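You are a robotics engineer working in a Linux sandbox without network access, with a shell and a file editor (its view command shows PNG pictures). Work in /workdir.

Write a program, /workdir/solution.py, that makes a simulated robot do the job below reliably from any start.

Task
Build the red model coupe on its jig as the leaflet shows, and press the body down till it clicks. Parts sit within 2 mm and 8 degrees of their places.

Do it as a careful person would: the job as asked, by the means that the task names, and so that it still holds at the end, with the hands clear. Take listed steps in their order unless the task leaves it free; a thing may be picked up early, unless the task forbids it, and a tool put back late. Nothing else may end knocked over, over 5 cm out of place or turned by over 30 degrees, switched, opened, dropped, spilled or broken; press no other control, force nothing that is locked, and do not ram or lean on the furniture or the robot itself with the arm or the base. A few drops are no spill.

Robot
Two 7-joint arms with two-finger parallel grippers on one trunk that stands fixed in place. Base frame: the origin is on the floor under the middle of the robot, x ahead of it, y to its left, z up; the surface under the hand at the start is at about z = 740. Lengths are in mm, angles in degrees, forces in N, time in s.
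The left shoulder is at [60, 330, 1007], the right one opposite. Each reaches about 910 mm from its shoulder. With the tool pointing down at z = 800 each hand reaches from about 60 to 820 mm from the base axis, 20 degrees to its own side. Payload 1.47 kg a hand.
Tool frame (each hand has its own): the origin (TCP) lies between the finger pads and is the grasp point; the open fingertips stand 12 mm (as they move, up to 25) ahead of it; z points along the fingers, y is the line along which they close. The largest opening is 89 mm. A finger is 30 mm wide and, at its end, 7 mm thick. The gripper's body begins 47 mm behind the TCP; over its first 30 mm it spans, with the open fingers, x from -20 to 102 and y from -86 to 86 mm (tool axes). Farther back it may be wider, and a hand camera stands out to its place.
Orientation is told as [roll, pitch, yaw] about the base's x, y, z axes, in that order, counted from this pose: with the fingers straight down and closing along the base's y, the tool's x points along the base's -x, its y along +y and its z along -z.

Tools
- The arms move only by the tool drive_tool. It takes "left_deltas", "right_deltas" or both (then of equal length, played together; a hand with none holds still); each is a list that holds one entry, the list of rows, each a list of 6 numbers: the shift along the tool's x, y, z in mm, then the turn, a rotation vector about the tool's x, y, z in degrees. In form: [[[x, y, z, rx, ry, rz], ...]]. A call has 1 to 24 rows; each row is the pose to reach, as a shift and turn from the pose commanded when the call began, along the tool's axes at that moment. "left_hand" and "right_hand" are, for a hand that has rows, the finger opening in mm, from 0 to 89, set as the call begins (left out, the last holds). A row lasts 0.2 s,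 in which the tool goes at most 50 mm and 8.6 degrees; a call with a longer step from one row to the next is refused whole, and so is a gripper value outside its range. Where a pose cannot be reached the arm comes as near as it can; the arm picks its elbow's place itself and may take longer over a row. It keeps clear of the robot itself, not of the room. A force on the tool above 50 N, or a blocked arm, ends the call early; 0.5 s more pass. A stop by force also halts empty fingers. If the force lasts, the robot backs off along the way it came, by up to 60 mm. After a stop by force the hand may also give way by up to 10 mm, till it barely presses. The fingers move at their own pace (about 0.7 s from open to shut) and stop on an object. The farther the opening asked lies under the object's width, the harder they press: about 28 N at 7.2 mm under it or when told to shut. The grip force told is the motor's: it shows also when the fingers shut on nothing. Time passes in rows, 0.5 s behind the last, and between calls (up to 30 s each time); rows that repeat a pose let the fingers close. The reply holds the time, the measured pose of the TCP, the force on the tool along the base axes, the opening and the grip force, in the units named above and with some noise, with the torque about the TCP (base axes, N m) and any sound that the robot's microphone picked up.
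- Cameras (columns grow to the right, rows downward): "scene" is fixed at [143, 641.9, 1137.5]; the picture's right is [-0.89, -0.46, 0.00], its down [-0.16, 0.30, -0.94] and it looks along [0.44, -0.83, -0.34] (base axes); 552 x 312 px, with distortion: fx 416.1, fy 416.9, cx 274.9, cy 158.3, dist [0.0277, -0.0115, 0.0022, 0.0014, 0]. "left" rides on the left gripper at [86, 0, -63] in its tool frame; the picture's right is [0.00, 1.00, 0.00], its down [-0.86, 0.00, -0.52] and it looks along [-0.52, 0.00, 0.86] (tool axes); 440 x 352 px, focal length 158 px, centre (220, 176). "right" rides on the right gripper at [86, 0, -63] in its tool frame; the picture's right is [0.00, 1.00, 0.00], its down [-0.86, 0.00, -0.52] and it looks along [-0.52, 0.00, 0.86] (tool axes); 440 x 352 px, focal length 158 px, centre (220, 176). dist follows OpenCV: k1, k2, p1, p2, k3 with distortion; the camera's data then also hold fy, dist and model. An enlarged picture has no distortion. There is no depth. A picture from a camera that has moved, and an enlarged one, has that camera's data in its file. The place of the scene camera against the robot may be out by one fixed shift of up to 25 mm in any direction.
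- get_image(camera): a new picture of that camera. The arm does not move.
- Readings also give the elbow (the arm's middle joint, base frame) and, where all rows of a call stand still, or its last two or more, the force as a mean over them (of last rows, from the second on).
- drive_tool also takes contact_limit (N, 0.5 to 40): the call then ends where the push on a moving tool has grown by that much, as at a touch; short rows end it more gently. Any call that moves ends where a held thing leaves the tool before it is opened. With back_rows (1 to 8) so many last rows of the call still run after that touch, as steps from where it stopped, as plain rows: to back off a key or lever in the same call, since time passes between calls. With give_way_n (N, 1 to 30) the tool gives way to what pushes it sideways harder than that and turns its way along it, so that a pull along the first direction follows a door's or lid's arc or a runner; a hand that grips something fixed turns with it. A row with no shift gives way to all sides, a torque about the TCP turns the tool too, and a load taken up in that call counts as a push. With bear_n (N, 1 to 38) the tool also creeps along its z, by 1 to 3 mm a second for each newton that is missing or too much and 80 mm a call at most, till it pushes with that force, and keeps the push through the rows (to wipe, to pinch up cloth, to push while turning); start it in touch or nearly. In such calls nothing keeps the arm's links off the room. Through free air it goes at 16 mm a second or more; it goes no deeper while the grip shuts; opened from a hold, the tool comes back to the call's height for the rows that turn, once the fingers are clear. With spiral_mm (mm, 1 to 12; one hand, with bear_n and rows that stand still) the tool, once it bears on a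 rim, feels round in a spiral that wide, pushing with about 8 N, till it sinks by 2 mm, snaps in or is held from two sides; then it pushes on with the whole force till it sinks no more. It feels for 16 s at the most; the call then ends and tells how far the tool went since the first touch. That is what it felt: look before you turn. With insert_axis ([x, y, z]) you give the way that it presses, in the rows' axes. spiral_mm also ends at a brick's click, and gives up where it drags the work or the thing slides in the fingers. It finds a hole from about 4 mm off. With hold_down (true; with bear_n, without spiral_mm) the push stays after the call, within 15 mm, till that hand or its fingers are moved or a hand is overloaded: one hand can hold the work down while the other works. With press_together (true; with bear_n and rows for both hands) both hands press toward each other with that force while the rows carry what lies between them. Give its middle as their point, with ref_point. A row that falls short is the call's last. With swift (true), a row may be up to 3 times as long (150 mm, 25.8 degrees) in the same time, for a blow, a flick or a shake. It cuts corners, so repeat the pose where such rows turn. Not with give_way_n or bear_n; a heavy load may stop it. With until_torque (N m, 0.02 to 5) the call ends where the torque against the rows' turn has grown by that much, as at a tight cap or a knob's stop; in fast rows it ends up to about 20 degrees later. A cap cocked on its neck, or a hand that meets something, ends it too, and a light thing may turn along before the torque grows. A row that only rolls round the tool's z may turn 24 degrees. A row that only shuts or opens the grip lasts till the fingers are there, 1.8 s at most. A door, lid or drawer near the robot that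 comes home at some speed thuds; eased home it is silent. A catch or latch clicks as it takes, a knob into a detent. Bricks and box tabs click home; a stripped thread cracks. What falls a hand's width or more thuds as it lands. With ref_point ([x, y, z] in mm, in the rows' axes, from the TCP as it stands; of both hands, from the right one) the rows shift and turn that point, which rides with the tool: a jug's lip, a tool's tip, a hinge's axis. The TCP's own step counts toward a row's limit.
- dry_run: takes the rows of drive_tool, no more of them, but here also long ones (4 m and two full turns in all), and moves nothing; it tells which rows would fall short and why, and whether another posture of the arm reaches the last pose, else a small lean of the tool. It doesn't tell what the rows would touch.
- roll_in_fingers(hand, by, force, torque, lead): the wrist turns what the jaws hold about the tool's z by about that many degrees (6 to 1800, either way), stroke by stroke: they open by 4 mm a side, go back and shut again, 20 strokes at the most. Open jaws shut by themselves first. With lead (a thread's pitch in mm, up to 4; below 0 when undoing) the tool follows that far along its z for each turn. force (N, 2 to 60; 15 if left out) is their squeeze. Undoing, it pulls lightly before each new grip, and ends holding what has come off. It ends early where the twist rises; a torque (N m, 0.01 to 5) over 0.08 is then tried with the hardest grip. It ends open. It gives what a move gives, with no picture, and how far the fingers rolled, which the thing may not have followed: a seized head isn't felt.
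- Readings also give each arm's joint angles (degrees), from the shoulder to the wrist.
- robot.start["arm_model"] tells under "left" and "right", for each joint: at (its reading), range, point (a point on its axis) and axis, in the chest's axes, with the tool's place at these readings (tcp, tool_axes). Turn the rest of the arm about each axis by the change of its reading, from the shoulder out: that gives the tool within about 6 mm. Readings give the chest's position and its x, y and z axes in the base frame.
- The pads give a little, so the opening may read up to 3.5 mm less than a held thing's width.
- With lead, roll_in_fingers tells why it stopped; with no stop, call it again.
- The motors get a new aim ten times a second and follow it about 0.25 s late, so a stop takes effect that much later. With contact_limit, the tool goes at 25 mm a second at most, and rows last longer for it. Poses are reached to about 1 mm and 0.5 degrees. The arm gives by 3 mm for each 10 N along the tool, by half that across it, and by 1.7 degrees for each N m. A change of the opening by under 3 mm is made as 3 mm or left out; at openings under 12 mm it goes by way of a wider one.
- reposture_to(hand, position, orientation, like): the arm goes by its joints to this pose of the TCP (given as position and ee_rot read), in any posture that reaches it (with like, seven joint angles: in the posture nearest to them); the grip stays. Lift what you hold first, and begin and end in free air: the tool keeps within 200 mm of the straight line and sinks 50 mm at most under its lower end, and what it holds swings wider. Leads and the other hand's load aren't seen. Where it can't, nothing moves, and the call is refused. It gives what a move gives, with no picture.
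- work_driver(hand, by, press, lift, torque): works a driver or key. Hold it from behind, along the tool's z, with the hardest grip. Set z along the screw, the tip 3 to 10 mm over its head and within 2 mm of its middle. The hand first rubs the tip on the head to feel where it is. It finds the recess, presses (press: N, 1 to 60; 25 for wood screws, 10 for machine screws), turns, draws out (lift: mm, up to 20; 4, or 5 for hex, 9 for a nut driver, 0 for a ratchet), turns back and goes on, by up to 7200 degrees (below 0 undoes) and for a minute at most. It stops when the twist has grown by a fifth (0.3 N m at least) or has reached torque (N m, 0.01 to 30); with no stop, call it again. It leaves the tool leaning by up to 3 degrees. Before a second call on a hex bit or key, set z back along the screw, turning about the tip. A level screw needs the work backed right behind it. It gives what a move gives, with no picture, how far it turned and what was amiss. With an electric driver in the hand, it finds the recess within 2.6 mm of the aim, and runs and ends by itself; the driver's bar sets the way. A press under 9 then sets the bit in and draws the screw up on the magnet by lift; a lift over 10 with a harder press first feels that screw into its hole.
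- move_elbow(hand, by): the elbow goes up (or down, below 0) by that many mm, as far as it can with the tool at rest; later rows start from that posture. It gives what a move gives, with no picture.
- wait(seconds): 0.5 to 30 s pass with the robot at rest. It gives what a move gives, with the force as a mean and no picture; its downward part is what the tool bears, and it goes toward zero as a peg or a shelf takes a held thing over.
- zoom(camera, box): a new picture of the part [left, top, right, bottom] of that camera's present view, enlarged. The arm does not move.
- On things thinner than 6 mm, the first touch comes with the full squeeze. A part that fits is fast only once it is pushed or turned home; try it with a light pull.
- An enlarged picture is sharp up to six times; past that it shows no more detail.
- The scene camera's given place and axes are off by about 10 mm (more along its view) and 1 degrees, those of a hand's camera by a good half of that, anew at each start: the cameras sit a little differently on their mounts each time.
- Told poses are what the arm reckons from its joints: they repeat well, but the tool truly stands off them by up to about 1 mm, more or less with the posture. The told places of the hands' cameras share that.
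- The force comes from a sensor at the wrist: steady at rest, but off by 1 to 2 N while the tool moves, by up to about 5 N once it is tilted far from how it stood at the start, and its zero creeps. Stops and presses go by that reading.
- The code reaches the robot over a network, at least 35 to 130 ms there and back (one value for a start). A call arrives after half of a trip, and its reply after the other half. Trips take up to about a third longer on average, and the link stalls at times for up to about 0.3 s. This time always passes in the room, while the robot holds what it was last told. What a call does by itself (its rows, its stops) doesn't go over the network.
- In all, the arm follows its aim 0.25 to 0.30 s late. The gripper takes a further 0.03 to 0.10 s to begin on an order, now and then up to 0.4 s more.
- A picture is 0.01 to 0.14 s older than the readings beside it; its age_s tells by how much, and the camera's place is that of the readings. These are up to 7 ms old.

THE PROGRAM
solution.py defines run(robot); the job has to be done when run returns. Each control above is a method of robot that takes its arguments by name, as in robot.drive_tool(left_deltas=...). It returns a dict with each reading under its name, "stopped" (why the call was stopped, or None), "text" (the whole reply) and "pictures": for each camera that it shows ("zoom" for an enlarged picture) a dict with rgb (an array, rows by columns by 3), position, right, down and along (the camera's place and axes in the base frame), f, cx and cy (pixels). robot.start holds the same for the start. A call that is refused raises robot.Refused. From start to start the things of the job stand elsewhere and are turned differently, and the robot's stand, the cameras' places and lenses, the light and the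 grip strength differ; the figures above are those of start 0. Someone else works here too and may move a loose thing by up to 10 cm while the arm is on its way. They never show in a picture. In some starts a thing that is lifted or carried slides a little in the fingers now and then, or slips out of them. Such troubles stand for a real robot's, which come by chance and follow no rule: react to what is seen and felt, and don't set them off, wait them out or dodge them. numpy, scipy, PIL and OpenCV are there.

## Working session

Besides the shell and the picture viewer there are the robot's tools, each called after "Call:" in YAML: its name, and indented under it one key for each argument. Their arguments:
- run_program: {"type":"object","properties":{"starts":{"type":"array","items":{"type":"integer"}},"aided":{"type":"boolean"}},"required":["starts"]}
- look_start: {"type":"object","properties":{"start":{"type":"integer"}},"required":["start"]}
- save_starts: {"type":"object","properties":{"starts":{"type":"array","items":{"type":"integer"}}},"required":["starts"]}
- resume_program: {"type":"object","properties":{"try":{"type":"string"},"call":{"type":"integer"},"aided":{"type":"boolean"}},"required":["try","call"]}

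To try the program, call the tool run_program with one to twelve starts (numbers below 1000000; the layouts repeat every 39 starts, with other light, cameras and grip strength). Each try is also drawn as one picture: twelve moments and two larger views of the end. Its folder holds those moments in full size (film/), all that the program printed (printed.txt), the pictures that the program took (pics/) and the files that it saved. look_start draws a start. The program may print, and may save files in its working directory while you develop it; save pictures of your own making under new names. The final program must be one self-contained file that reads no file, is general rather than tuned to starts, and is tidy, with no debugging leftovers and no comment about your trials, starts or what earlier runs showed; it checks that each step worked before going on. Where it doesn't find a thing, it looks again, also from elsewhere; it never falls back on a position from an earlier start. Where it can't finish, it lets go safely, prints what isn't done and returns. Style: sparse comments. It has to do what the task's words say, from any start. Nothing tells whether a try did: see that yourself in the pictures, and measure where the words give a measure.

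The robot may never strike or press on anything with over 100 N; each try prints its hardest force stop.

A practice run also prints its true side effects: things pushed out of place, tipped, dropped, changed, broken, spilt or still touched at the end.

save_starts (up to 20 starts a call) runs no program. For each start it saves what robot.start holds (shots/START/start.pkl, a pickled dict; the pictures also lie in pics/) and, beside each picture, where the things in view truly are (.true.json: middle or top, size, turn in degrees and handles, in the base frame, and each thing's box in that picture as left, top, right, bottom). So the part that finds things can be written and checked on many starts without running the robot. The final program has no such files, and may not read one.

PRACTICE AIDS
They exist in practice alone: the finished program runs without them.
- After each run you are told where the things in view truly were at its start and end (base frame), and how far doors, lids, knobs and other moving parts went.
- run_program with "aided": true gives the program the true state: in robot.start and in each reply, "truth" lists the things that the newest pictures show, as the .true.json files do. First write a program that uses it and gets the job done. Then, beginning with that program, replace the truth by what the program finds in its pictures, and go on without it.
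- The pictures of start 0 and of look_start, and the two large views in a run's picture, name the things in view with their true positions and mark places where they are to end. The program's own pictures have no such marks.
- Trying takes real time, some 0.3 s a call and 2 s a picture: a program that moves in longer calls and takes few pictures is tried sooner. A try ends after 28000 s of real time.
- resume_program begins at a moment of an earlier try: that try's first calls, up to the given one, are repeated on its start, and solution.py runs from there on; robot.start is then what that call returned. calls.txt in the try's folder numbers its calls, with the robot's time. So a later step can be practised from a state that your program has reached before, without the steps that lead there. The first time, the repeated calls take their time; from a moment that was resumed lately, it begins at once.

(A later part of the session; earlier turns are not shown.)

Call:
run_program:
  starts: [1,2,4,7,10,11]

```text
start 1: the program ran to its end; ended at 52 s after 75 calls; force stops 0; side effects: none; picture: runs/007_start1/film.png
truly, at the start (base frame, mm): wheel set middle [565.0, 301.0, 759.0], turned -174.0 degrees; wheel set middle [693.0, 338.0, 753.0], turned 83.0 degrees; engine block middle [627.0, 257.0, 760.0], turned 61.0 degrees; intake plenum middle [501.0, 111.0, 754.0], turned -128.0 degrees; intake plenum middle [679.0, 224.0, 754.0], turned -70.0 degrees; rear silencer middle [482.0, 159.0, 756.0], turned -107.0 degrees; spare wheel middle [475.0, -163.0, 751.0], turned 74.0 degrees; cockpit tub middle [607.0, -327.0, 755.0], turned -152.0 degrees; tan bucket seat middle [712.0, -234.0, 766.0], turned -10.0 degrees; tan bucket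 seat middle [648.0, -212.0, 766.0], turned -91.0 degrees; cockpit dashboard middle [494.0, -248.0, 757.0], turned 150.0 degrees; rear wing middle [734.0, -328.0, 746.0], turned 64.0 degrees; coupe body middle [692.0, 5.0, 770.0], turned -90.0 degrees; black floor pan middle [580.0, 5.0, 769.0], turned -90.0 degrees; coupe project board middle [620.0, 5.0, 753.0], turned -90.0 degrees
truly, at the end (base frame, mm): wheel set middle [565.0, 301.0, 759.0], turned -174.0 degrees; wheel set middle [693.0, 338.0, 753.0], turned 83.0 degrees; engine block middle [627.0, 257.0, 760.0], turned 61.0 degrees; intake plenum middle [501.0, 111.0, 754.0], turned -128.0 degrees; intake plenum middle [679.0, 224.0, 754.0], turned -70.0 degrees; rear silencer middle [482.0, 159.0, 756.0], turned -107.0 degrees; spare wheel middle [475.0, -163.0, 751.0], turned 74.0 degrees; cockpit tub middle [607.0, -327.0, 755.0], turned -152.0 degrees; tan bucket seat middle [712.0, -234.0, 766.0], turned -10.0 degrees; tan bucket seat middle [648.0, -212.0, 766.0], turned -91.0 degrees; cockpit dashboard middle [494.0, -248.0, 757.0], turned 150.0 degrees; rear wing middle [734.0, -328.0, 746.0], turned 64.0 degrees; coupe body middle [692.0, 5.0, 770.0], turned -90.0 degrees; black floor pan middle [580.0, 5.0, 769.0], turned -90.0 degrees; coupe leaflet middle [882.0, 49.0, 873.0], turned -90.0 degrees; coupe project board middle [620.0, 5.0, 753.0], turned -90.0 degrees
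rough [582.4  15.5 770.5   0.   -0.  -89.5]
cal right [-5.5 -2.2  5.4 -0.2 -0.3  0.4] 0.69 0.52 0.72
jig [582.37   6.91 767.39   0.    -0.   -89.88]
True 0.02 20; True 0.03 30; cal left [-0.7 -0.7 -4.2 -0.  -0.4  0.2] 0.17 0.46 0.63
jig [580.45   7.08 766.92   0.    -0.   -89.92]
True 0.02 49; True 0.03 56;

start 2: the program ran to its end; ended at 62 s after 75 calls; force stops 0; side effects: none; picture: runs/007_start2/film.png
truly, at the start (base frame, mm): wheel set middle [536.0, 109.0, 759.0], turned 98.0 degrees; wheel set middle [655.0, 4.0, 763.0], turned 71.0 degrees; engine block middle [688.0, 147.0, 760.0], turned 12.0 degrees; intake plenum middle [804.0, 93.0, 754.0], turned -113.0 degrees; intake plenum middle [825.0, -176.0, 745.0], turned 90.0 degrees; rear silencer middle [556.0, -151.0, 756.0], turned -58.0 degrees; spare wheel middle [589.0, -61.0, 754.0], turned 94.0 degrees; cockpit tub middle [780.0, -435.0, 760.0], turned 95.0 degrees; tan bucket seat middle [534.0, -221.0, 766.0], turned -31.0 degrees; tan bucket seat middle [622.0, -301.0, 766.0], turned -79.0 degrees; cockpit dashboard middle [540.0, -370.0, 757.0], turned -58.0 degrees; rear wing middle [666.0, -444.0, 753.0], turned 48.0 degrees; coupe body middle [742.0, -145.0, 770.0], turned -90.0 degrees; black floor pan middle [630.0, -145.0, 769.0], turned -90.0 degrees; coupe project board middle [670.0, -145.0, 753.0], turned -90.0 degrees
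truly, at the end (base frame, mm): wheel set middle [536.0, 109.0, 759.0], turned 98.0 degrees; wheel set middle [655.0, 4.0, 763.0], turned 71.0 degrees; engine block middle [688.0, 147.0, 760.0], turned 12.0 degrees; intake plenum middle [804.0, 93.0, 754.0], turned -113.0 degrees; intake plenum middle [825.0, -176.0, 745.0], turned 90.0 degrees; rear silencer middle [556.0, -151.0, 756.0], turned -58.0 degrees; spare wheel middle [589.0, -61.0, 754.0], turned 94.0 degrees; cockpit tub middle [780.0, -435.0, 760.0], turned 95.0 degrees; tan bucket seat middle [534.0, -221.0, 766.0], turned -31.0 degrees; tan bucket seat middle [622.0, -301.0, 766.0], turned -79.0 degrees; cockpit dashboard middle [540.0, -370.0, 757.0], turned -58.0 degrees; rear wing middle [666.0, -444.0, 753.0], turned 48.0 degrees; coupe body middle [742.0, -145.0, 770.0], turned -90.0 degrees; black floor pan middle [630.0, -145.0, 769.0], turned -90.0 degrees; coupe project board middle [670.0, -145.0, 753.0], turned -90.0 degrees
rough [ 632.7 -149.1  770.4    0.    -0.   -90.3]
cal right [ 3.6  1.   7.4  0.4  0.  -0.2] 0.14 0.5 0.69
jig [ 630.8  -144.7   766.94    0.     -0.    -89.94]
True 0.02 25; True 0.04 36; True 0.04 45; cal left [ 2.9  3.4  6.9  0.3 -0.5 -0.2] 0.23 0.57 0.72
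jig [ 630.26 -144.15  766.79    0.     -0.    -90.05]
True 0.03 68;

start 4: the program ran to its end; ended at 53 s after 74 calls; force stops 0; side effects: none; picture: runs/007_start4/film.png
truly, at the start (base frame, mm): wheel set middle [527.0, 205.0, 759.0], turned 168.0 degrees; wheel set middle [749.0, 218.0, 759.0], turned -32.0 degrees; engine block middle [625.0, 119.0, 760.0], turned -166.0 degrees; intake plenum middle [666.0, 222.0, 744.0], turned -82.0 degrees; rear silencer middle [610.0, 220.0, 751.0], turned -5.0 degrees; spare wheel middle [720.0, -351.0, 754.0], turned 7.0 degrees; cockpit tub middle [657.0, -419.0, 755.0], turned 95.0 degrees; tan bucket seat middle [537.0, -232.0, 766.0], turned 19.0 degrees; tan bucket seat middle [509.0, -181.0, 766.0], turned -89.0 degrees; cockpit dashboard middle [532.0, -401.0, 747.0], turned 92.0 degrees; rear wing middle [456.0, -403.0, 746.0], turned -15.0 degrees; coupe body middle [692.0, -95.0, 770.0], turned -90.0 degrees; black floor pan middle [580.0, -95.0, 769.0], turned -90.0 degrees; coupe project board middle [620.0, -95.0, 753.0], turned -90.0 degrees
truly, at the end (base frame, mm): wheel set middle [527.0, 205.0, 759.0], turned 168.0 degrees; wheel set middle [749.0, 218.0, 759.0], turned -32.0 degrees; engine block middle [625.0, 119.0, 760.0], turned -166.0 degrees; intake plenum middle [666.0, 222.0, 744.0], turned -82.0 degrees; rear silencer middle [610.0, 220.0, 751.0], turned -5.0 degrees; spare wheel middle [720.0, -351.0, 754.0], turned 7.0 degrees; cockpit tub middle [657.0, -419.0, 755.0], turned 95.0 degrees; tan bucket seat middle [537.0, -232.0, 766.0], turned 19.0 degrees; tan bucket seat middle [509.0, -181.0, 766.0], turned -89.0 degrees; cockpit dashboard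 middle [532.0, -401.0, 747.0], turned 92.0 degrees; rear wing middle [456.0, -403.0, 746.0], turned -15.0 degrees; coupe body middle [692.0, -95.0, 770.0], turned -90.0 degrees; black floor pan middle [580.0, -95.0, 769.0], turned -90.0 degrees; coupe project board middle [620.0, -95.0, 753.0], turned -90.0 degrees; coupe leaflet middle [891.0, -130.0, 873.0], turned -88.0 degrees
rough [573.5 -90.3 767.6  -0.    0.  -90.2]
cal right [-0.7  1.6 17.2 -0.3 -0.3  0.3] 0.28 0.44 0.66
jig [578.38 -93.07 766.88  -0.     0.   -89.97]
True 0.02 22; True 0.03 30; True 0.02 36; cal left [-1.6 -3.2  7.5 -0.2  0.   0. ] 0.31 0.55 0.73
jig [579.71 -93.71 767.21  -0.     0.   -89.94]
True 0.02 57;

start 7: the program ran to its end; ended at 52 s after 74 calls; force stops 0; side effects: none; picture: runs/007_start7/film.png
truly, at the start (base frame, mm): wheel set middle [552.0, 113.0, 763.0], turned -35.0 degrees; wheel set middle [643.0, 236.0, 753.0], turned 79.0 degrees; engine block middle [774.0, 167.0, 760.0], turned -167.0 degrees; intake plenum middle [533.0, -14.0, 754.0], turned -32.0 degrees; intake plenum middle [827.0, -130.0, 745.0], turned -79.0 degrees; rear silencer middle [696.0, 162.0, 756.0], turned 29.0 degrees; spare wheel middle [643.0, 65.0, 754.0], turned 47.0 degrees; cockpit tub middle [643.0, -276.0, 760.0], turned 179.0 degrees; tan bucket seat middle [513.0, -151.0, 756.0], turned -153.0 degrees; tan bucket seat middle [744.0, -400.0, 752.0], turned -173.0 degrees; cockpit dashboard middle [540.0, -402.0, 755.0], turned -24.0 degrees; rear wing middle [511.0, -223.0, 752.0], turned 82.0 degrees; coupe body middle [742.0, -95.0, 770.0], turned -90.0 degrees; black floor pan middle [630.0, -95.0, 769.0], turned -90.0 degrees; coupe project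 board middle [670.0, -95.0, 753.0], turned -90.0 degrees
truly, at the end (base frame, mm): wheel set middle [552.0, 113.0, 763.0], turned -35.0 degrees; wheel set middle [643.0, 236.0, 753.0], turned 79.0 degrees; engine block middle [774.0, 167.0, 760.0], turned -167.0 degrees; intake plenum middle [533.0, -14.0, 754.0], turned -32.0 degrees; intake plenum middle [827.0, -130.0, 745.0], turned -79.0 degrees; rear silencer middle [696.0, 162.0, 756.0], turned 29.0 degrees; spare wheel middle [643.0, 65.0, 754.0], turned 47.0 degrees; cockpit tub middle [643.0, -276.0, 760.0], turned 179.0 degrees; tan bucket seat middle [513.0, -151.0, 756.0], turned -153.0 degrees; tan bucket seat middle [744.0, -400.0, 752.0], turned -173.0 degrees; cockpit dashboard middle [540.0, -402.0, 755.0], turned -24.0 degrees; rear wing middle [511.0, -223.0, 752.0], turned 82.0 degrees; coupe body middle [742.0, -95.0, 770.0], turned -90.0 degrees; black floor pan middle [630.0, -95.0, 769.0], turned -90.0 degrees; coupe project board middle [670.0, -95.0, 753.0], turned -90.0 degrees
rough [620.8 -90.8 767.3  -0.    0.  -91.8]
cal right [  1.7   1.9 -13.7  -0.3  -0.2  -0.6] 0.22 0.52 0.7
jig [630.17 -92.63 765.93  -0.     0.   -90.01]
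True 0.02 22; True 0.03 31; True 0.07 38; cal left [ 0.5 -2.3  2.  -0.2  0.4 -0.6] 0.29 0.46 0.7
jig [631.65 -93.37 768.24  -0.     0.   -89.41]
True 0.03 59;

start 10: the program ran to its end; ended at 54 s after 74 calls; force stops 0; side effects: none; picture: runs/007_start10/film.png
truly, at the start (base frame, mm): wheel set middle [498.0, 133.0, 763.0], turned -21.0 degrees; wheel set middle [669.0, 222.0, 759.0], turned 17.0 degrees; engine block middle [467.0, 54.0, 756.0], turned -156.0 degrees; intake plenum middle [676.0, 145.0, 754.0], turned -171.0 degrees; intake plenum middle [742.0, 84.0, 754.0], turned 125.0 degrees; rear silencer middle [621.0, 82.0, 756.0], turned 102.0 degrees; spare wheel middle [585.0, -286.0, 754.0], turned -22.0 degrees; cockpit tub middle [472.0, -326.0, 758.0], turned 89.0 degrees; tan bucket seat middle [618.0, -333.0, 766.0], turned 35.0 degrees; tan bucket seat middle [469.0, -142.0, 762.0], turned -163.0 degrees; cockpit dashboard middle [558.0, -334.0, 757.0], turned -66.0 degrees; rear wing middle [457.0, -74.0, 746.0], turned 25.0 degrees; coupe body middle [692.0, -95.0, 770.0], turned -90.0 degrees; black floor pan middle [580.0, -95.0, 769.0], turned -90.0 degrees; coupe project board middle [620.0, -95.0, 753.0], turned -90.0 degrees
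truly, at the end (base frame, mm): wheel set middle [498.0, 133.0, 763.0], turned -21.0 degrees; wheel set middle [669.0, 222.0, 759.0], turned 17.0 degrees; engine block middle [467.0, 54.0, 756.0], turned -156.0 degrees; intake plenum middle [676.0, 145.0, 754.0], turned -171.0 degrees; intake plenum middle [742.0, 84.0, 754.0], turned 125.0 degrees; rear silencer middle [621.0, 82.0, 756.0], turned 102.0 degrees; spare wheel middle [585.0, -286.0, 754.0], turned -22.0 degrees; cockpit tub middle [472.0, -326.0, 758.0], turned 89.0 degrees; tan bucket seat middle [618.0, -333.0, 766.0], turned 35.0 degrees; tan bucket seat middle [469.0, -142.0, 762.0], turned -163.0 degrees; cockpit dashboard middle [558.0, -334.0, 757.0], turned -66.0 degrees; rear wing middle [457.0, -74.0, 746.0], turned 25.0 degrees; coupe body middle [692.0, -95.0, 770.0], turned -90.0 degrees; black floor pan middle [580.0, -95.0, 769.0], turned -90.0 degrees; coupe project board middle [620.0, -95.0, 753.0], turned -90.0 degrees; coupe leaflet middle [896.0, -134.0, 873.0], turned -90.0 degrees
rough [585.8 -88.6 766.6   0.    0.  -89.8]
cal right [-2.5  0.8 -1.6  0.5 -0.3  0.2] 0.2 0.52 0.71
jig [581.46 -93.62 767.05   0.     0.   -89.99]
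True 0.02 23; True 0.03 32; True 0.02 40; cal left [-0.3  0.   2.1  0.1 -0.  -0.5] 0.12 0.55 0.7
jig [580.61 -93.18 766.99   0.     0.   -89.89]
True 0.02 62;

start 11: the program crashed; ended at 16 s after 16 calls; force stops 0; side effects: none; picture: runs/007_start11/film.png
truly, at the start (base frame, mm): wheel set middle [606.0, 144.0, 763.0], turned 91.0 degrees; wheel set middle [641.0, 18.0, 763.0], turned 167.0 degrees; engine block middle [508.0, -88.0, 754.0], turned -55.0 degrees; intake plenum middle [733.0, 120.0, 754.0], turned 30.0 degrees; intake plenum middle [736.0, 5.0, 754.0], turned 107.0 degrees; rear silencer middle [681.0, 189.0, 746.0], turned -140.0 degrees; spare wheel middle [531.0, -323.0, 754.0], turned 126.0 degrees; cockpit tub middle [773.0, -382.0, 760.0], turned 150.0 degrees; tan bucket seat middle [767.0, -476.0, 756.0], turned -57.0 degrees; tan bucket seat middle [553.0, -140.0, 766.0], turned -153.0 degrees; cockpit dashboard middle [543.0, -464.0, 747.0], turned 95.0 degrees; rear wing middle [662.0, -383.0, 756.0], turned 0.0 degrees; coupe body middle [773.0, -170.0, 770.0], turned 86.0 degrees; black floor pan middle [630.0, -145.0, 769.0], turned -90.0 degrees; coupe project board middle [670.0, -145.0, 753.0], turned -90.0 degrees
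truly, at the end (base frame, mm): wheel set middle [606.0, 144.0, 763.0], turned 91.0 degrees; wheel set middle [641.0, 18.0, 763.0], turned 167.0 degrees; engine block middle [508.0, -88.0, 754.0], turned -55.0 degrees; intake plenum middle [733.0, 120.0, 754.0], turned 30.0 degrees; intake plenum middle [736.0, 5.0, 754.0], turned 107.0 degrees; rear silencer middle [681.0, 189.0, 746.0], turned -140.0 degrees; spare wheel middle [531.0, -323.0, 754.0], turned 126.0 degrees; cockpit tub middle [773.0, -382.0, 760.0], turned 150.0 degrees; tan bucket seat middle [767.0, -476.0, 756.0], turned -57.0 degrees; tan bucket seat middle [553.0, -140.0, 766.0], turned -153.0 degrees; cockpit dashboard middle [543.0, -464.0, 747.0], turned 95.0 degrees; rear wing middle [662.0, -383.0, 756.0], turned 0.0 degrees; coupe body middle [773.0, -170.0, 770.0], turned 86.0 degrees; black floor pan middle [630.0, -145.0, 769.0], turned -90.0 degrees; coupe project board middle [670.0, -145.0, 753.0], turned -90.0 degrees; coupe leaflet middle [948.0, -94.0, 873.0], turned -91.0 degrees
rough [ 618.1 -147.2  768.7    0.    -0.   -91.1]
cal right [-0.1 -1.7 -1.7 -1.8  0.5 -0.9] 0.25 0.09 0.5
Traceback (most recent call last):
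  File "solution.py", line 783, in run
    jig=calibrate(right,jig); print('jig',untwist(jig).round(2))
                                          ~~~~~~~^^^^^
  File "solution.py", line 31, in untwist
    return np.r_[pose[:3, 3], Rotation.from_matrix(pose[:3, :3]).as_rotvec(degrees=True)]
                 ~~~~^^^^^^^
TypeError: 'NoneType' object is not subscriptable
```

```bash
cd /workdir; wc -l src/*.py dev/*.py; cat src/a_geom.py src/b_shapes.py
```

```text
  162 src/a_geom.py
  155 src/b_shapes.py
  206 src/c_fit.py
  133 src/d_arm.py
  118 src/e_cal.py
   13 dev/build.py
   40 dev/cal0.py
   55 dev/cal1.py
    8 dev/ed.py
   32 dev/m1.py
   26 dev/m2.py
   44 dev/m3.py
   14 dev/m4.py
   15 dev/m5.py
   25 dev/ortho.py
   54 dev/shapefit.py
   11 dev/sheet.py
    5 dev/show.py
   13 dev/t1.py
   12 dev/tr.py
   41 dev/x_base.py
   24 dev/x_survey.py
 1206 total
"""Builds the model coupe: finds each part by fitting its shape to the hand cameras' pictures, then fits it."""
import itertools

import cv2
import numpy as np
from scipy.optimize import least_squares
from scipy.spatial import ConvexHull
from scipy.spatial.transform import Rotation

# ---------------------------------------------------------------- geometry (mm, degrees, 4 x 4 poses)

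inv = np.linalg.inv
norm = np.linalg.norm
UP = np.array([0.0, 0.0, 1.0])


def shift(x=0.0, y=0.0, z=0.0):
    pose = np.eye(4)
    pose[:3, 3] = x, y, z
    return pose


def twist(step):
    """The pose of a shift and a rotation vector."""
    pose = shift(*step[:3])
    pose[:3, :3] = cv2.Rodrigues(np.radians(np.asarray(step[3:6], float)))[0]
    return pose


def untwist(pose):
    return np.r_[pose[:3, 3], Rotation.from_matrix(pose[:3, :3]).as_rotvec(degrees=True)]


def turn(x=0.0, y=0.0, z=0.0):
    return twist([0, 0, 0, x, y, z])


def nudge(pose, step):
    """The pose shifted along, and turned on the spot about, the outer axes."""
    moved = turn(*step[3:6]) @ pose
    moved[:3, 3] = pose[:3, 3] + step[:3]
    return moved


def apply(pose, points):
    return np.asarray(points, float) @ pose[:3, :3].T + pose[:3, 3]


def unit(v):
    return v / np.maximum(norm(v, axis=-1, keepdims=True), 1e-9)


def angle(a, b):
    return float(np.degrees(np.arccos(np.clip(unit(a) @ unit(b), -1, 1))))


def heading(v):
    return float(np.degrees(np.arctan2(v[1], v[0])))


def box(x0, x1, y0, y1, z0, z1):
    return np.array(list(itertools.product((x0, x1), (y0, y1), (z0, z1))), float)


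def both_sides(points):
    """The points with their mirror images across y = 0."""
    return np.vstack([points, np.multiply(points, [1, -1, 1])])


def lathe(axis, centre, profile, facets=24):
    """A round solid; the profile holds (place along the axis, radius) pairs."""
    a = np.arange(facets) * 2 * np.pi / facets
    points = np.vstack([np.c_[np.full(facets, h), r * np.cos(a), r * np.sin(a)] for h, r in profile])
    return np.roll(points, "xyz".index(axis), axis=1) + centre


class Shape:
    """Convex solids as (corners, paint), and outlines drawn on them as (corners, normal), sampled for fitting."""

    def __init__(self, solids, outlines=(), step=1.2):
        self.solids = [np.asarray(corners, float) for corners, _ in solids]
        self.corners = np.vstack(self.solids + [corners for corners, _ in outlines])
        low, high = self.corners.min(0), self.corners.max(0)
        self.middle = (low + high) / 2
        self.radius = norm(self.corners - self.middle, axis=1).max()
        hulls = [ConvexHull(corners) for corners in self.solids]
        planes = [np.unique(hull.equations.round(5), axis=0) for hull in hulls]
        self.planes = np.vstack(planes).astype(np.float32)
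        self.first_plane = np.cumsum([0] + [len(p) for p in planes[:-1]])
        paints = [paint for _, paint in solids]
        self._sample_edges(hulls, paints, outlines, step)
        self._sample_skin(hulls, paints, 1.5 * step)

    def _sample_edges(self, hulls, paints, outlines, step):
        edges, base = [], 0
        for hull, paint in zip(hulls, paints):
            normals = hull.equations[:, :3]
            for i, k in itertools.product(range(len(normals)), range(3)):
                j = hull.neighbors[i, k]
                if paint and i < j and normals[i] @ normals[j] < 0.99999:
                    a, b = np.delete(hull.simplices[i], k) + base
                    edges.append((a, b, normals[i], normals[j], normals[i] @ normals[j] < 0.6))
            base += len(hull.points)
        for corners, normal in outlines:
            n, normal = len(corners), unit(np.array(normal, float))
            edges += [(base + i, base + (i + 1) % n, normal, normal, True) for i in range(n if n > 2 else 1)]
            base += n
        a, b, left, right, sharp = (np.array(column) for column in zip(*edges))
        length = norm(self.corners[b] - self.corners[a], axis=1)
        counts = np.floor(length / step + 0.5).astype(int)
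        edge = np.repeat(np.arange(len(counts)), counts)
        share = np.concatenate([(np.arange(n) + 0.5) / n for n in counts])[:, None]
        points = self.corners[a[edge]] * (1 - share) + self.corners[b[edge]] * share
        probes = (left + right, left - right / 2, right - left / 2)
        bare = np.all([self.distance(points + 0.12 * probe[edge]) > 0.02 for probe in probes], axis=0)
        drawn = a[edge] >= sum(map(len, self.solids))
        bare |= drawn
        edge = edge[bare]
        self.ends, self.share = (a[edge], b[edge]), share[bare]  #DEV
        self.points = points[bare]
        self.lifted = self.points + 1.5 * left[edge] * drawn[bare, None]
        self.tangents = unit(self.corners[b[edge]] - self.corners[a[edge]])
        self.left, self.right, self.sharp = left[edge], right[edge], sharp[edge]

    def _sample_skin(self, hulls, paints, step):
        triangles = np.vstack([hull.points[hull.simplices] for hull in hulls])
        normals = np.vstack([hull.equations[:, :3] for hull in hulls])
        paint = np.concatenate([[p or "any"] * len(hull.simplices) for hull, p in zip(hulls, paints)])
        area = np.cumsum(norm(np.cross(triangles[:, 1] - triangles[:, 0], triangles[:, 2] - triangles[:, 0]), axis=1)) / 2
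        face = np.searchsorted(area, np.arange(0, area[-1], step ** 2))
        rng = np.random.default_rng(0)
        face = rng.permutation(face)
        points = np.einsum("nk,nkd->nd", rng.dirichlet([1, 1, 1], len(face)), triangles[face])
        bare = self.distance(points + 0.05 * normals[face]) > 0.02
        self.skin, self.normals, self.paint = points[bare], normals[face][bare], paint[face][bare]

    def distance(self, points):
        """How far the points lie outside, at least; below zero inside."""
        heights = np.asarray(points, np.float32) @ self.planes[:, :3].T + self.planes[:, 3]
        return np.maximum.reduceat(heights, self.first_plane, axis=1).min(1)

    def hides(self, points, eye, margin=-0.03):
        """Which of the points have this shape between them and the eye."""
        near = np.asarray(points, np.float32) @ self.planes[:, :3].T + self.planes[:, 3] - margin
        far = (self.planes[:, :3] @ eye + self.planes[:, 3] - margin).astype(np.float32)
        cut = near / np.where(near == far, 1e-9, near - far)
        enters = np.maximum.reduceat(np.where(near > 0, np.where(far > 0, 2, cut), 0), self.first_plane, axis=1)
        leaves = np.minimum.reduceat(np.where((near <= 0) & (far > 0), cut, 1), self.first_plane, axis=1)
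        return (enters < leaves).any(1)

    def edges_seen(self, eye, most=400):
        sight = unit(eye - self.points)
        a, b = (sight * self.left).sum(1), (sight * self.right).sum(1)
        seen = np.flatnonzero(np.where(self.sharp, np.maximum(a, b) > 0.12, a * b < 0))
        if len(seen) > most:
            seen = seen[np.linspace(0, len(seen) - 1, most).astype(int)]
        return seen[~self.hides(self.lifted[seen], eye)]

    def skin_seen(self, eye, most=200):
        facing = (unit(eye - self.skin) * self.normals).sum(1)
        seen = np.flatnonzero(facing > 0.15 + 0.8 * (np.arange(len(facing)) % 8) / 8)[:most]
        return seen[~self.hides(self.skin[seen], eye)]
from a_geom import *  #DEV

# ---------------------------------------------------------------- the kit's shapes (x forward, y left, z up)

SIDES = (1, -1)
MAT_Z, TABLE_Z = -17.8, -27.8  # from the top of the floor pan
BOARD_BOUNDS = np.array([[-295.0, -100.0], [295.0, 180.0]])


def peg(x, y, z, height=5.7, radius=1.5):
    return lathe("z", (x, y, z), [(-0.3, radius), (0.61 * height, radius), (height, 0.3 * radius)], 12)


def across(section, y0, y1):
    """A section in x and z, drawn out along y."""
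    return [(x, y, z) for x, z in section for y in (y0, y1)]


def loop(half):
    return np.vstack([half, np.multiply(half, [1, -1, 1])[::-1]])


def pan_shape():
    solids = [both_sides([(x, y, z) for x, y in ((-90, 27), (84.8, 27), (92.4, 20)) for z in (-1.6, 0)]),
              box(-32, 38, -34.75, 34.75, -1.9, 0), box(-32, 38, -39.4, 39.4, -3.15, -1.9),
              box(-33.2, -31.3, -12, 12, -0.5, 3.2), box(37.3, 39.2, -12, 12, -0.5, 3.2), peg(75, 0, 0, 8.6, 2.1)]
    solids += [peg(x, y, 0, 7, 1.7) for x, y in ((-82, 10), (-82, -4), (-66, 7), (-40, 0))]
    jaw = np.array([(1.75, -0.5), (1.75, 6.3), (3.95, 8.9), (4.9, 8.9), (4.9, -0.5)])
    for side in SIDES:
        for x in (-51, 56):
            solids += [across(jaw * [way, 1] + [x, 0], 23.1 * side, 26.9 * side) for way in SIDES]
            solids.append(box(x - 2, x + 2, 23.1 * side, 26.9 * side, -0.5, 2.65))
        for x in (-19, 21):
            solids.append([(x + dx, y * side, z) for dx in (-6, 6) for y, z in ((32.9, -0.5), (32.9, 5), (34.7, 1.6), (34.7, -0.5))])
    return Shape([(solid, "black") for solid in solids] + [(box(-87, 87, -22, 22, MAT_Z, -1), None)])


def axle_shape():
    tyre = np.array([(28.5, 11.75), (29.9, 13), (37.1, 13), (38.5, 11.75)])
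    solids = [(lathe("y", (0, 0, 0), tyre * [side, 1], 32), "black") for side in SIDES]
    solids.append((lathe("y", (0, 0, 0), [(-30, 1.5), (30, 1.5)], 12), "steel"))
    return Shape(solids, [(lathe("y", (0, 0, 0), [(38.5 * side, 8.85)]), (0, side, 0)) for side in SIDES])


def engine_shape():
    solids = [(box(-17.9, 17.9, -17.9, 17.9, 7.85, 14.5), "steel"), (box(6.2, 18.3, -12, 12, 0, 8), "steel"),
              (box(-18.3, -1.2, -12, 12, 0, 8), "steel"), (lathe("x", (0, 0, 10.9), [(17, 3.2), (19.6, 3.2)], 16), "black")]
    for side in SIDES:
        solids.append((box(-14.6, 14.6, 17 * side, 20.35 * side, 9.3, 13.8), "red"))
        solids += [(peg(x, 10 * side, 14.5), "steel") for x in (-8.65, 9.35)]
    return Shape(solids, step=1.0)


def plenum_shape():
    ribs = [(box(-12.05, 12.05, y - 0.44, y + 0.44, 8, 9.1), "red") for y in (-2.4, 0, 2.4)]
    return Shape([(box(-15.05, 15.05, -5.55, 5.55, 0, 9), "steel")] + ribs, step=0.8)


def silencer_shape():
    pipes = [(lathe("x", (0, y, 4.9), [(-5, 1.55), (-7.4, 1.55)], 12), "steel") for y in (-17.6, -8.05, 8.05, 17.6)]
    return Shape([(box(-5.55, 5.55, -21.05, 21.05, 0, 12), "bronze")] + pipes, step=0.8)


def spare_shape():
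    tyre = lathe("z", (0, 0, 0), [(0, 10.1), (1, 11), (7.2, 11), (8, 10.2)], 32)
    return Shape([(tyre, "black"), (lathe("z", (0, 0, 0), [(7, 7.05), (8.1, 7.05)]), "yellow")], step=0.8)


def tub_shape():
    wall = [(-33.95, 0), (-33.95, 19.85), (33.95, 9.85), (33.95, 0)]
    solids = [box(-33.95, 33.95, -32.25, 32.25, 0, 1.6), box(-33.95, -32.2, -32.25, 32.25, 0, 19.8),
              box(18.15, 33.95, -32.25, 32.25, 0, 9.75), box(-30, 19, -3.2, 3.2, 0.5, 6.25), peg(26.5, 13, 9.75), peg(26.5, -22, 9.75)]
    solids += [across(wall, 30.6 * side, 32.25 * side) for side in SIDES]
    return Shape([(solid, "wine") for solid in solids])


def seat_shape():
    head = across([(-15.4, 21.6), (-12.6, 22), (-17.7, 29.4), (-15, 30)], -6.35, 6.35) + across([(-18.1, 31.1), (-15.4, 31.7)], -4.6, 4.6)
    back = across([(-10.75, 3.2), (-4.5, 3.2), (-15.5, 19.7), (-10.7, 20.4)], -9.05, 9.05) + across([(-15.9, 21.3), (-12.5, 22.1)], -7, 7)
    solids = [box(-11.7, 11.7, -9.65, 9.65, 0, 3.4), box(-9, 11.2, -8.65, 8.65, 3, 5.75), back, head]
    return Shape([(solid, "tan") for solid in solids], step=0.8)


def dashboard_shape():
    cowl = across([(-6.3, 8.7), (1.5, 8.7)], 7.7, 23.6) + across([(-6.6, 12.25), (-1, 12.25)], 8.75, 22.8)
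    wheel = apply(shift(-9, 15, 6.8) @ turn(y=17), lathe("x", (0, 0, 0), [(-0.3, 6.45), (0.3, 6.45)]))
    return Shape([(box(-6.05, 6.05, -29, 29, 0, 8.9), "wine"), (cowl, "wine"), (wheel, "any")], step=1.0)


def wing_shape():
    solids = [across([(-7.9, 10.7), (-7.9, 9.2), (7.3, 8.25), (7.3, 7.45), (0, 9.8)], -33.2, 33.2)]
    for side in SIDES:
        solids += [box(-8.8, 7.8, 33.1 * side, 34.08 * side, 4.1, 12.7), box(-5.73, 5.73, 11.65 * side, 20.3 * side, 0, 8.2)]
    return Shape([(solid, "black") for solid in solids], step=1.0)


def body_shape():
    # x; half width at the sill; half width and height at the waist and at the shoulder; height of the deck
    stations = [(-92.4, 32.2, 35.3, 15, 32.2, 26.1, 27.8), (-79.1, 34.9, 40.2, 16.8, 37.3, 29.3, 30),
                (-44, 39.5, 41.2, 16.5, 38.4, 30.1, 33), (-19.9, 38.5, 40.2, 15, 37.1, 29, 29),
                (10.9, 37.5, 38.8, 12, 35, 26, 27), (36.5, 37.8, 39.3, 16, 33.1, 27.3, 27.3),
                (57.9, 37.8, 39.6, 22.3, 33, 24, 24), (83.7, 31.2, 33.1, 9.7, 31.8, 17, 17), (94.5, 18.8, 21.5, 7, 21.5, 9.7, 11.1)]
    ribs = [both_sides([(x, sill, 0), (x, waist, low), (x, shoulder, high), (x, 8, deck)])
            for x, sill, waist, low, shoulder, high, deck in stations]
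    solids = [np.vstack(pair) for pair in zip(ribs, ribs[1:])]
    solids.append(both_sides([(-40, 29.1, 29.9), (-17.4, 25.3, 39.2), (12.6, 23.8, 39.1), (35, 27.5, 28.1), (-20, 35, 27),
                              (15, 34, 25), (-40, 30, 25), (37, 29, 22), (-15, 8, 40.6), (11, 8, 40.6)]))
    outlines = [(loop([(-35, 22.95, 34.25), (-19.25, 22.5, 40.35)]), (-0.35, 0, 1)),
                (loop([(15.3, 22.95, 38.7), (35, 27.85, 28.05)]), (0.55, 0, 1)),
                (loop([(38.75, 19.75, 27.4), (61.1, 16.65, 23.4), (79.2, 11.2, 17.05)]), (0.2, 0, 1))]
    window = np.array([(-18.9, 36.6, 28.5), (-18.9, 26.6, 39.15), (10.95, 25.9, 38.55), (14.75, 26.8, 37.5), (14.85, 34.95, 25.75)])
    for side in SIDES:
        solids += [box(-85.85, -74.3, 11.65 * side, 20.35 * side, 27, 31), peg(-78, 16 * side, 31, 6)]
        outlines.append((window * [1, side, 1], (0, side, 0.8)))
    return Shape([(solid, "red") for solid in solids], outlines, step=2.0)


def board_shape():
    (x0, y0), (x1, y1) = BOARD_BOUNDS
    rails = [(box(x - 2, x + 2, -72, 8, MAT_Z - 1, MAT_Z + 3.3), "wood") for x in (-245.6, -222.5, -170.6, -147.5)]
    return Shape([(box(x0, x1, y0, y1, TABLE_Z, MAT_Z), "mat")] + rails, step=6.0)


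PAN, BOARD = pan_shape(), board_shape()
LEAFLET = Shape([(across([(0, 0.5), (147, 270), (149, 269), (2, 0)], -210.5, 210.5), "any")], step=6.0)

# ---------------------------------------------------------------- the gripper's shape (tool axes)

CAMERA = shift(86, 0, -63) @ turn(y=-31.08) @ turn(z=90)
WIDEST = 89.0
PAD_HALF_WIDTH, PAD_LENGTH = 15.0, 36.0


def plate(half, round_off, y0, y1, z0, z1):
    corner = [(half - round_off * (1 - np.cos(a)), z1 - round_off * (1 - np.sin(a))) for a in np.radians([0, 30, 60, 90])]
    return across([(x * side, z) for x, z in corner + [(half, z0)] for side in SIDES], y0, y1)


FINGER = Shape([(plate(16.2, 3, 1.9, 6.8, -28, -0.3), "black"), (plate(14.9, 2.4, 0, 2, -28, -0.9), "black"),
                (plate(7.7, 5, 6.6, 14, -28, -7.4), "black"), (box(-16.3, 16.3, -0.05, 6.9, -39, -27), None),
                (box(-7.8, 7.8, 6, 14.1, -39, -27), None), (box(-16, 16, 3, 19, -60, -38), None),
                (box(-16, 16, -15, 50, -120, -58), None)], step=1.0)
FINGER_ROOM = Shape([(np.vstack([plate(16, 3, 0, 6.8, -38, -0.3), plate(7.7, 5, 6, 14, -38, -7.4), box(-12, 12, 4, 32, -66, -56)]), "black")], step=2.0)
PALM_ROOM = Shape([(box(-21, 24, -86, 86, -95, -46), "any"), (box(-42, 42, -55, 55, -280, -80), "any"),
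                   (box(70, 112, -17, 17, -100, -52), "any"), (box(20, 90, -8, 8, -135, -75), "any"),
                   (box(-62, -30, -25, 25, -135, -85), "any")], step=10.0)


def tip_reach(opening):
    """How far the fingertips stand ahead of the TCP; the fingers swing on links."""
    return np.sqrt(55.0 ** 2 - (opening / 2 - 9.0) ** 2) - 30.05


def finger_poses(tool, opening):
    return [tool @ turn(z=way) @ shift(0, opening / 2, tip_reach(opening)) for way in (0, 180)]
```

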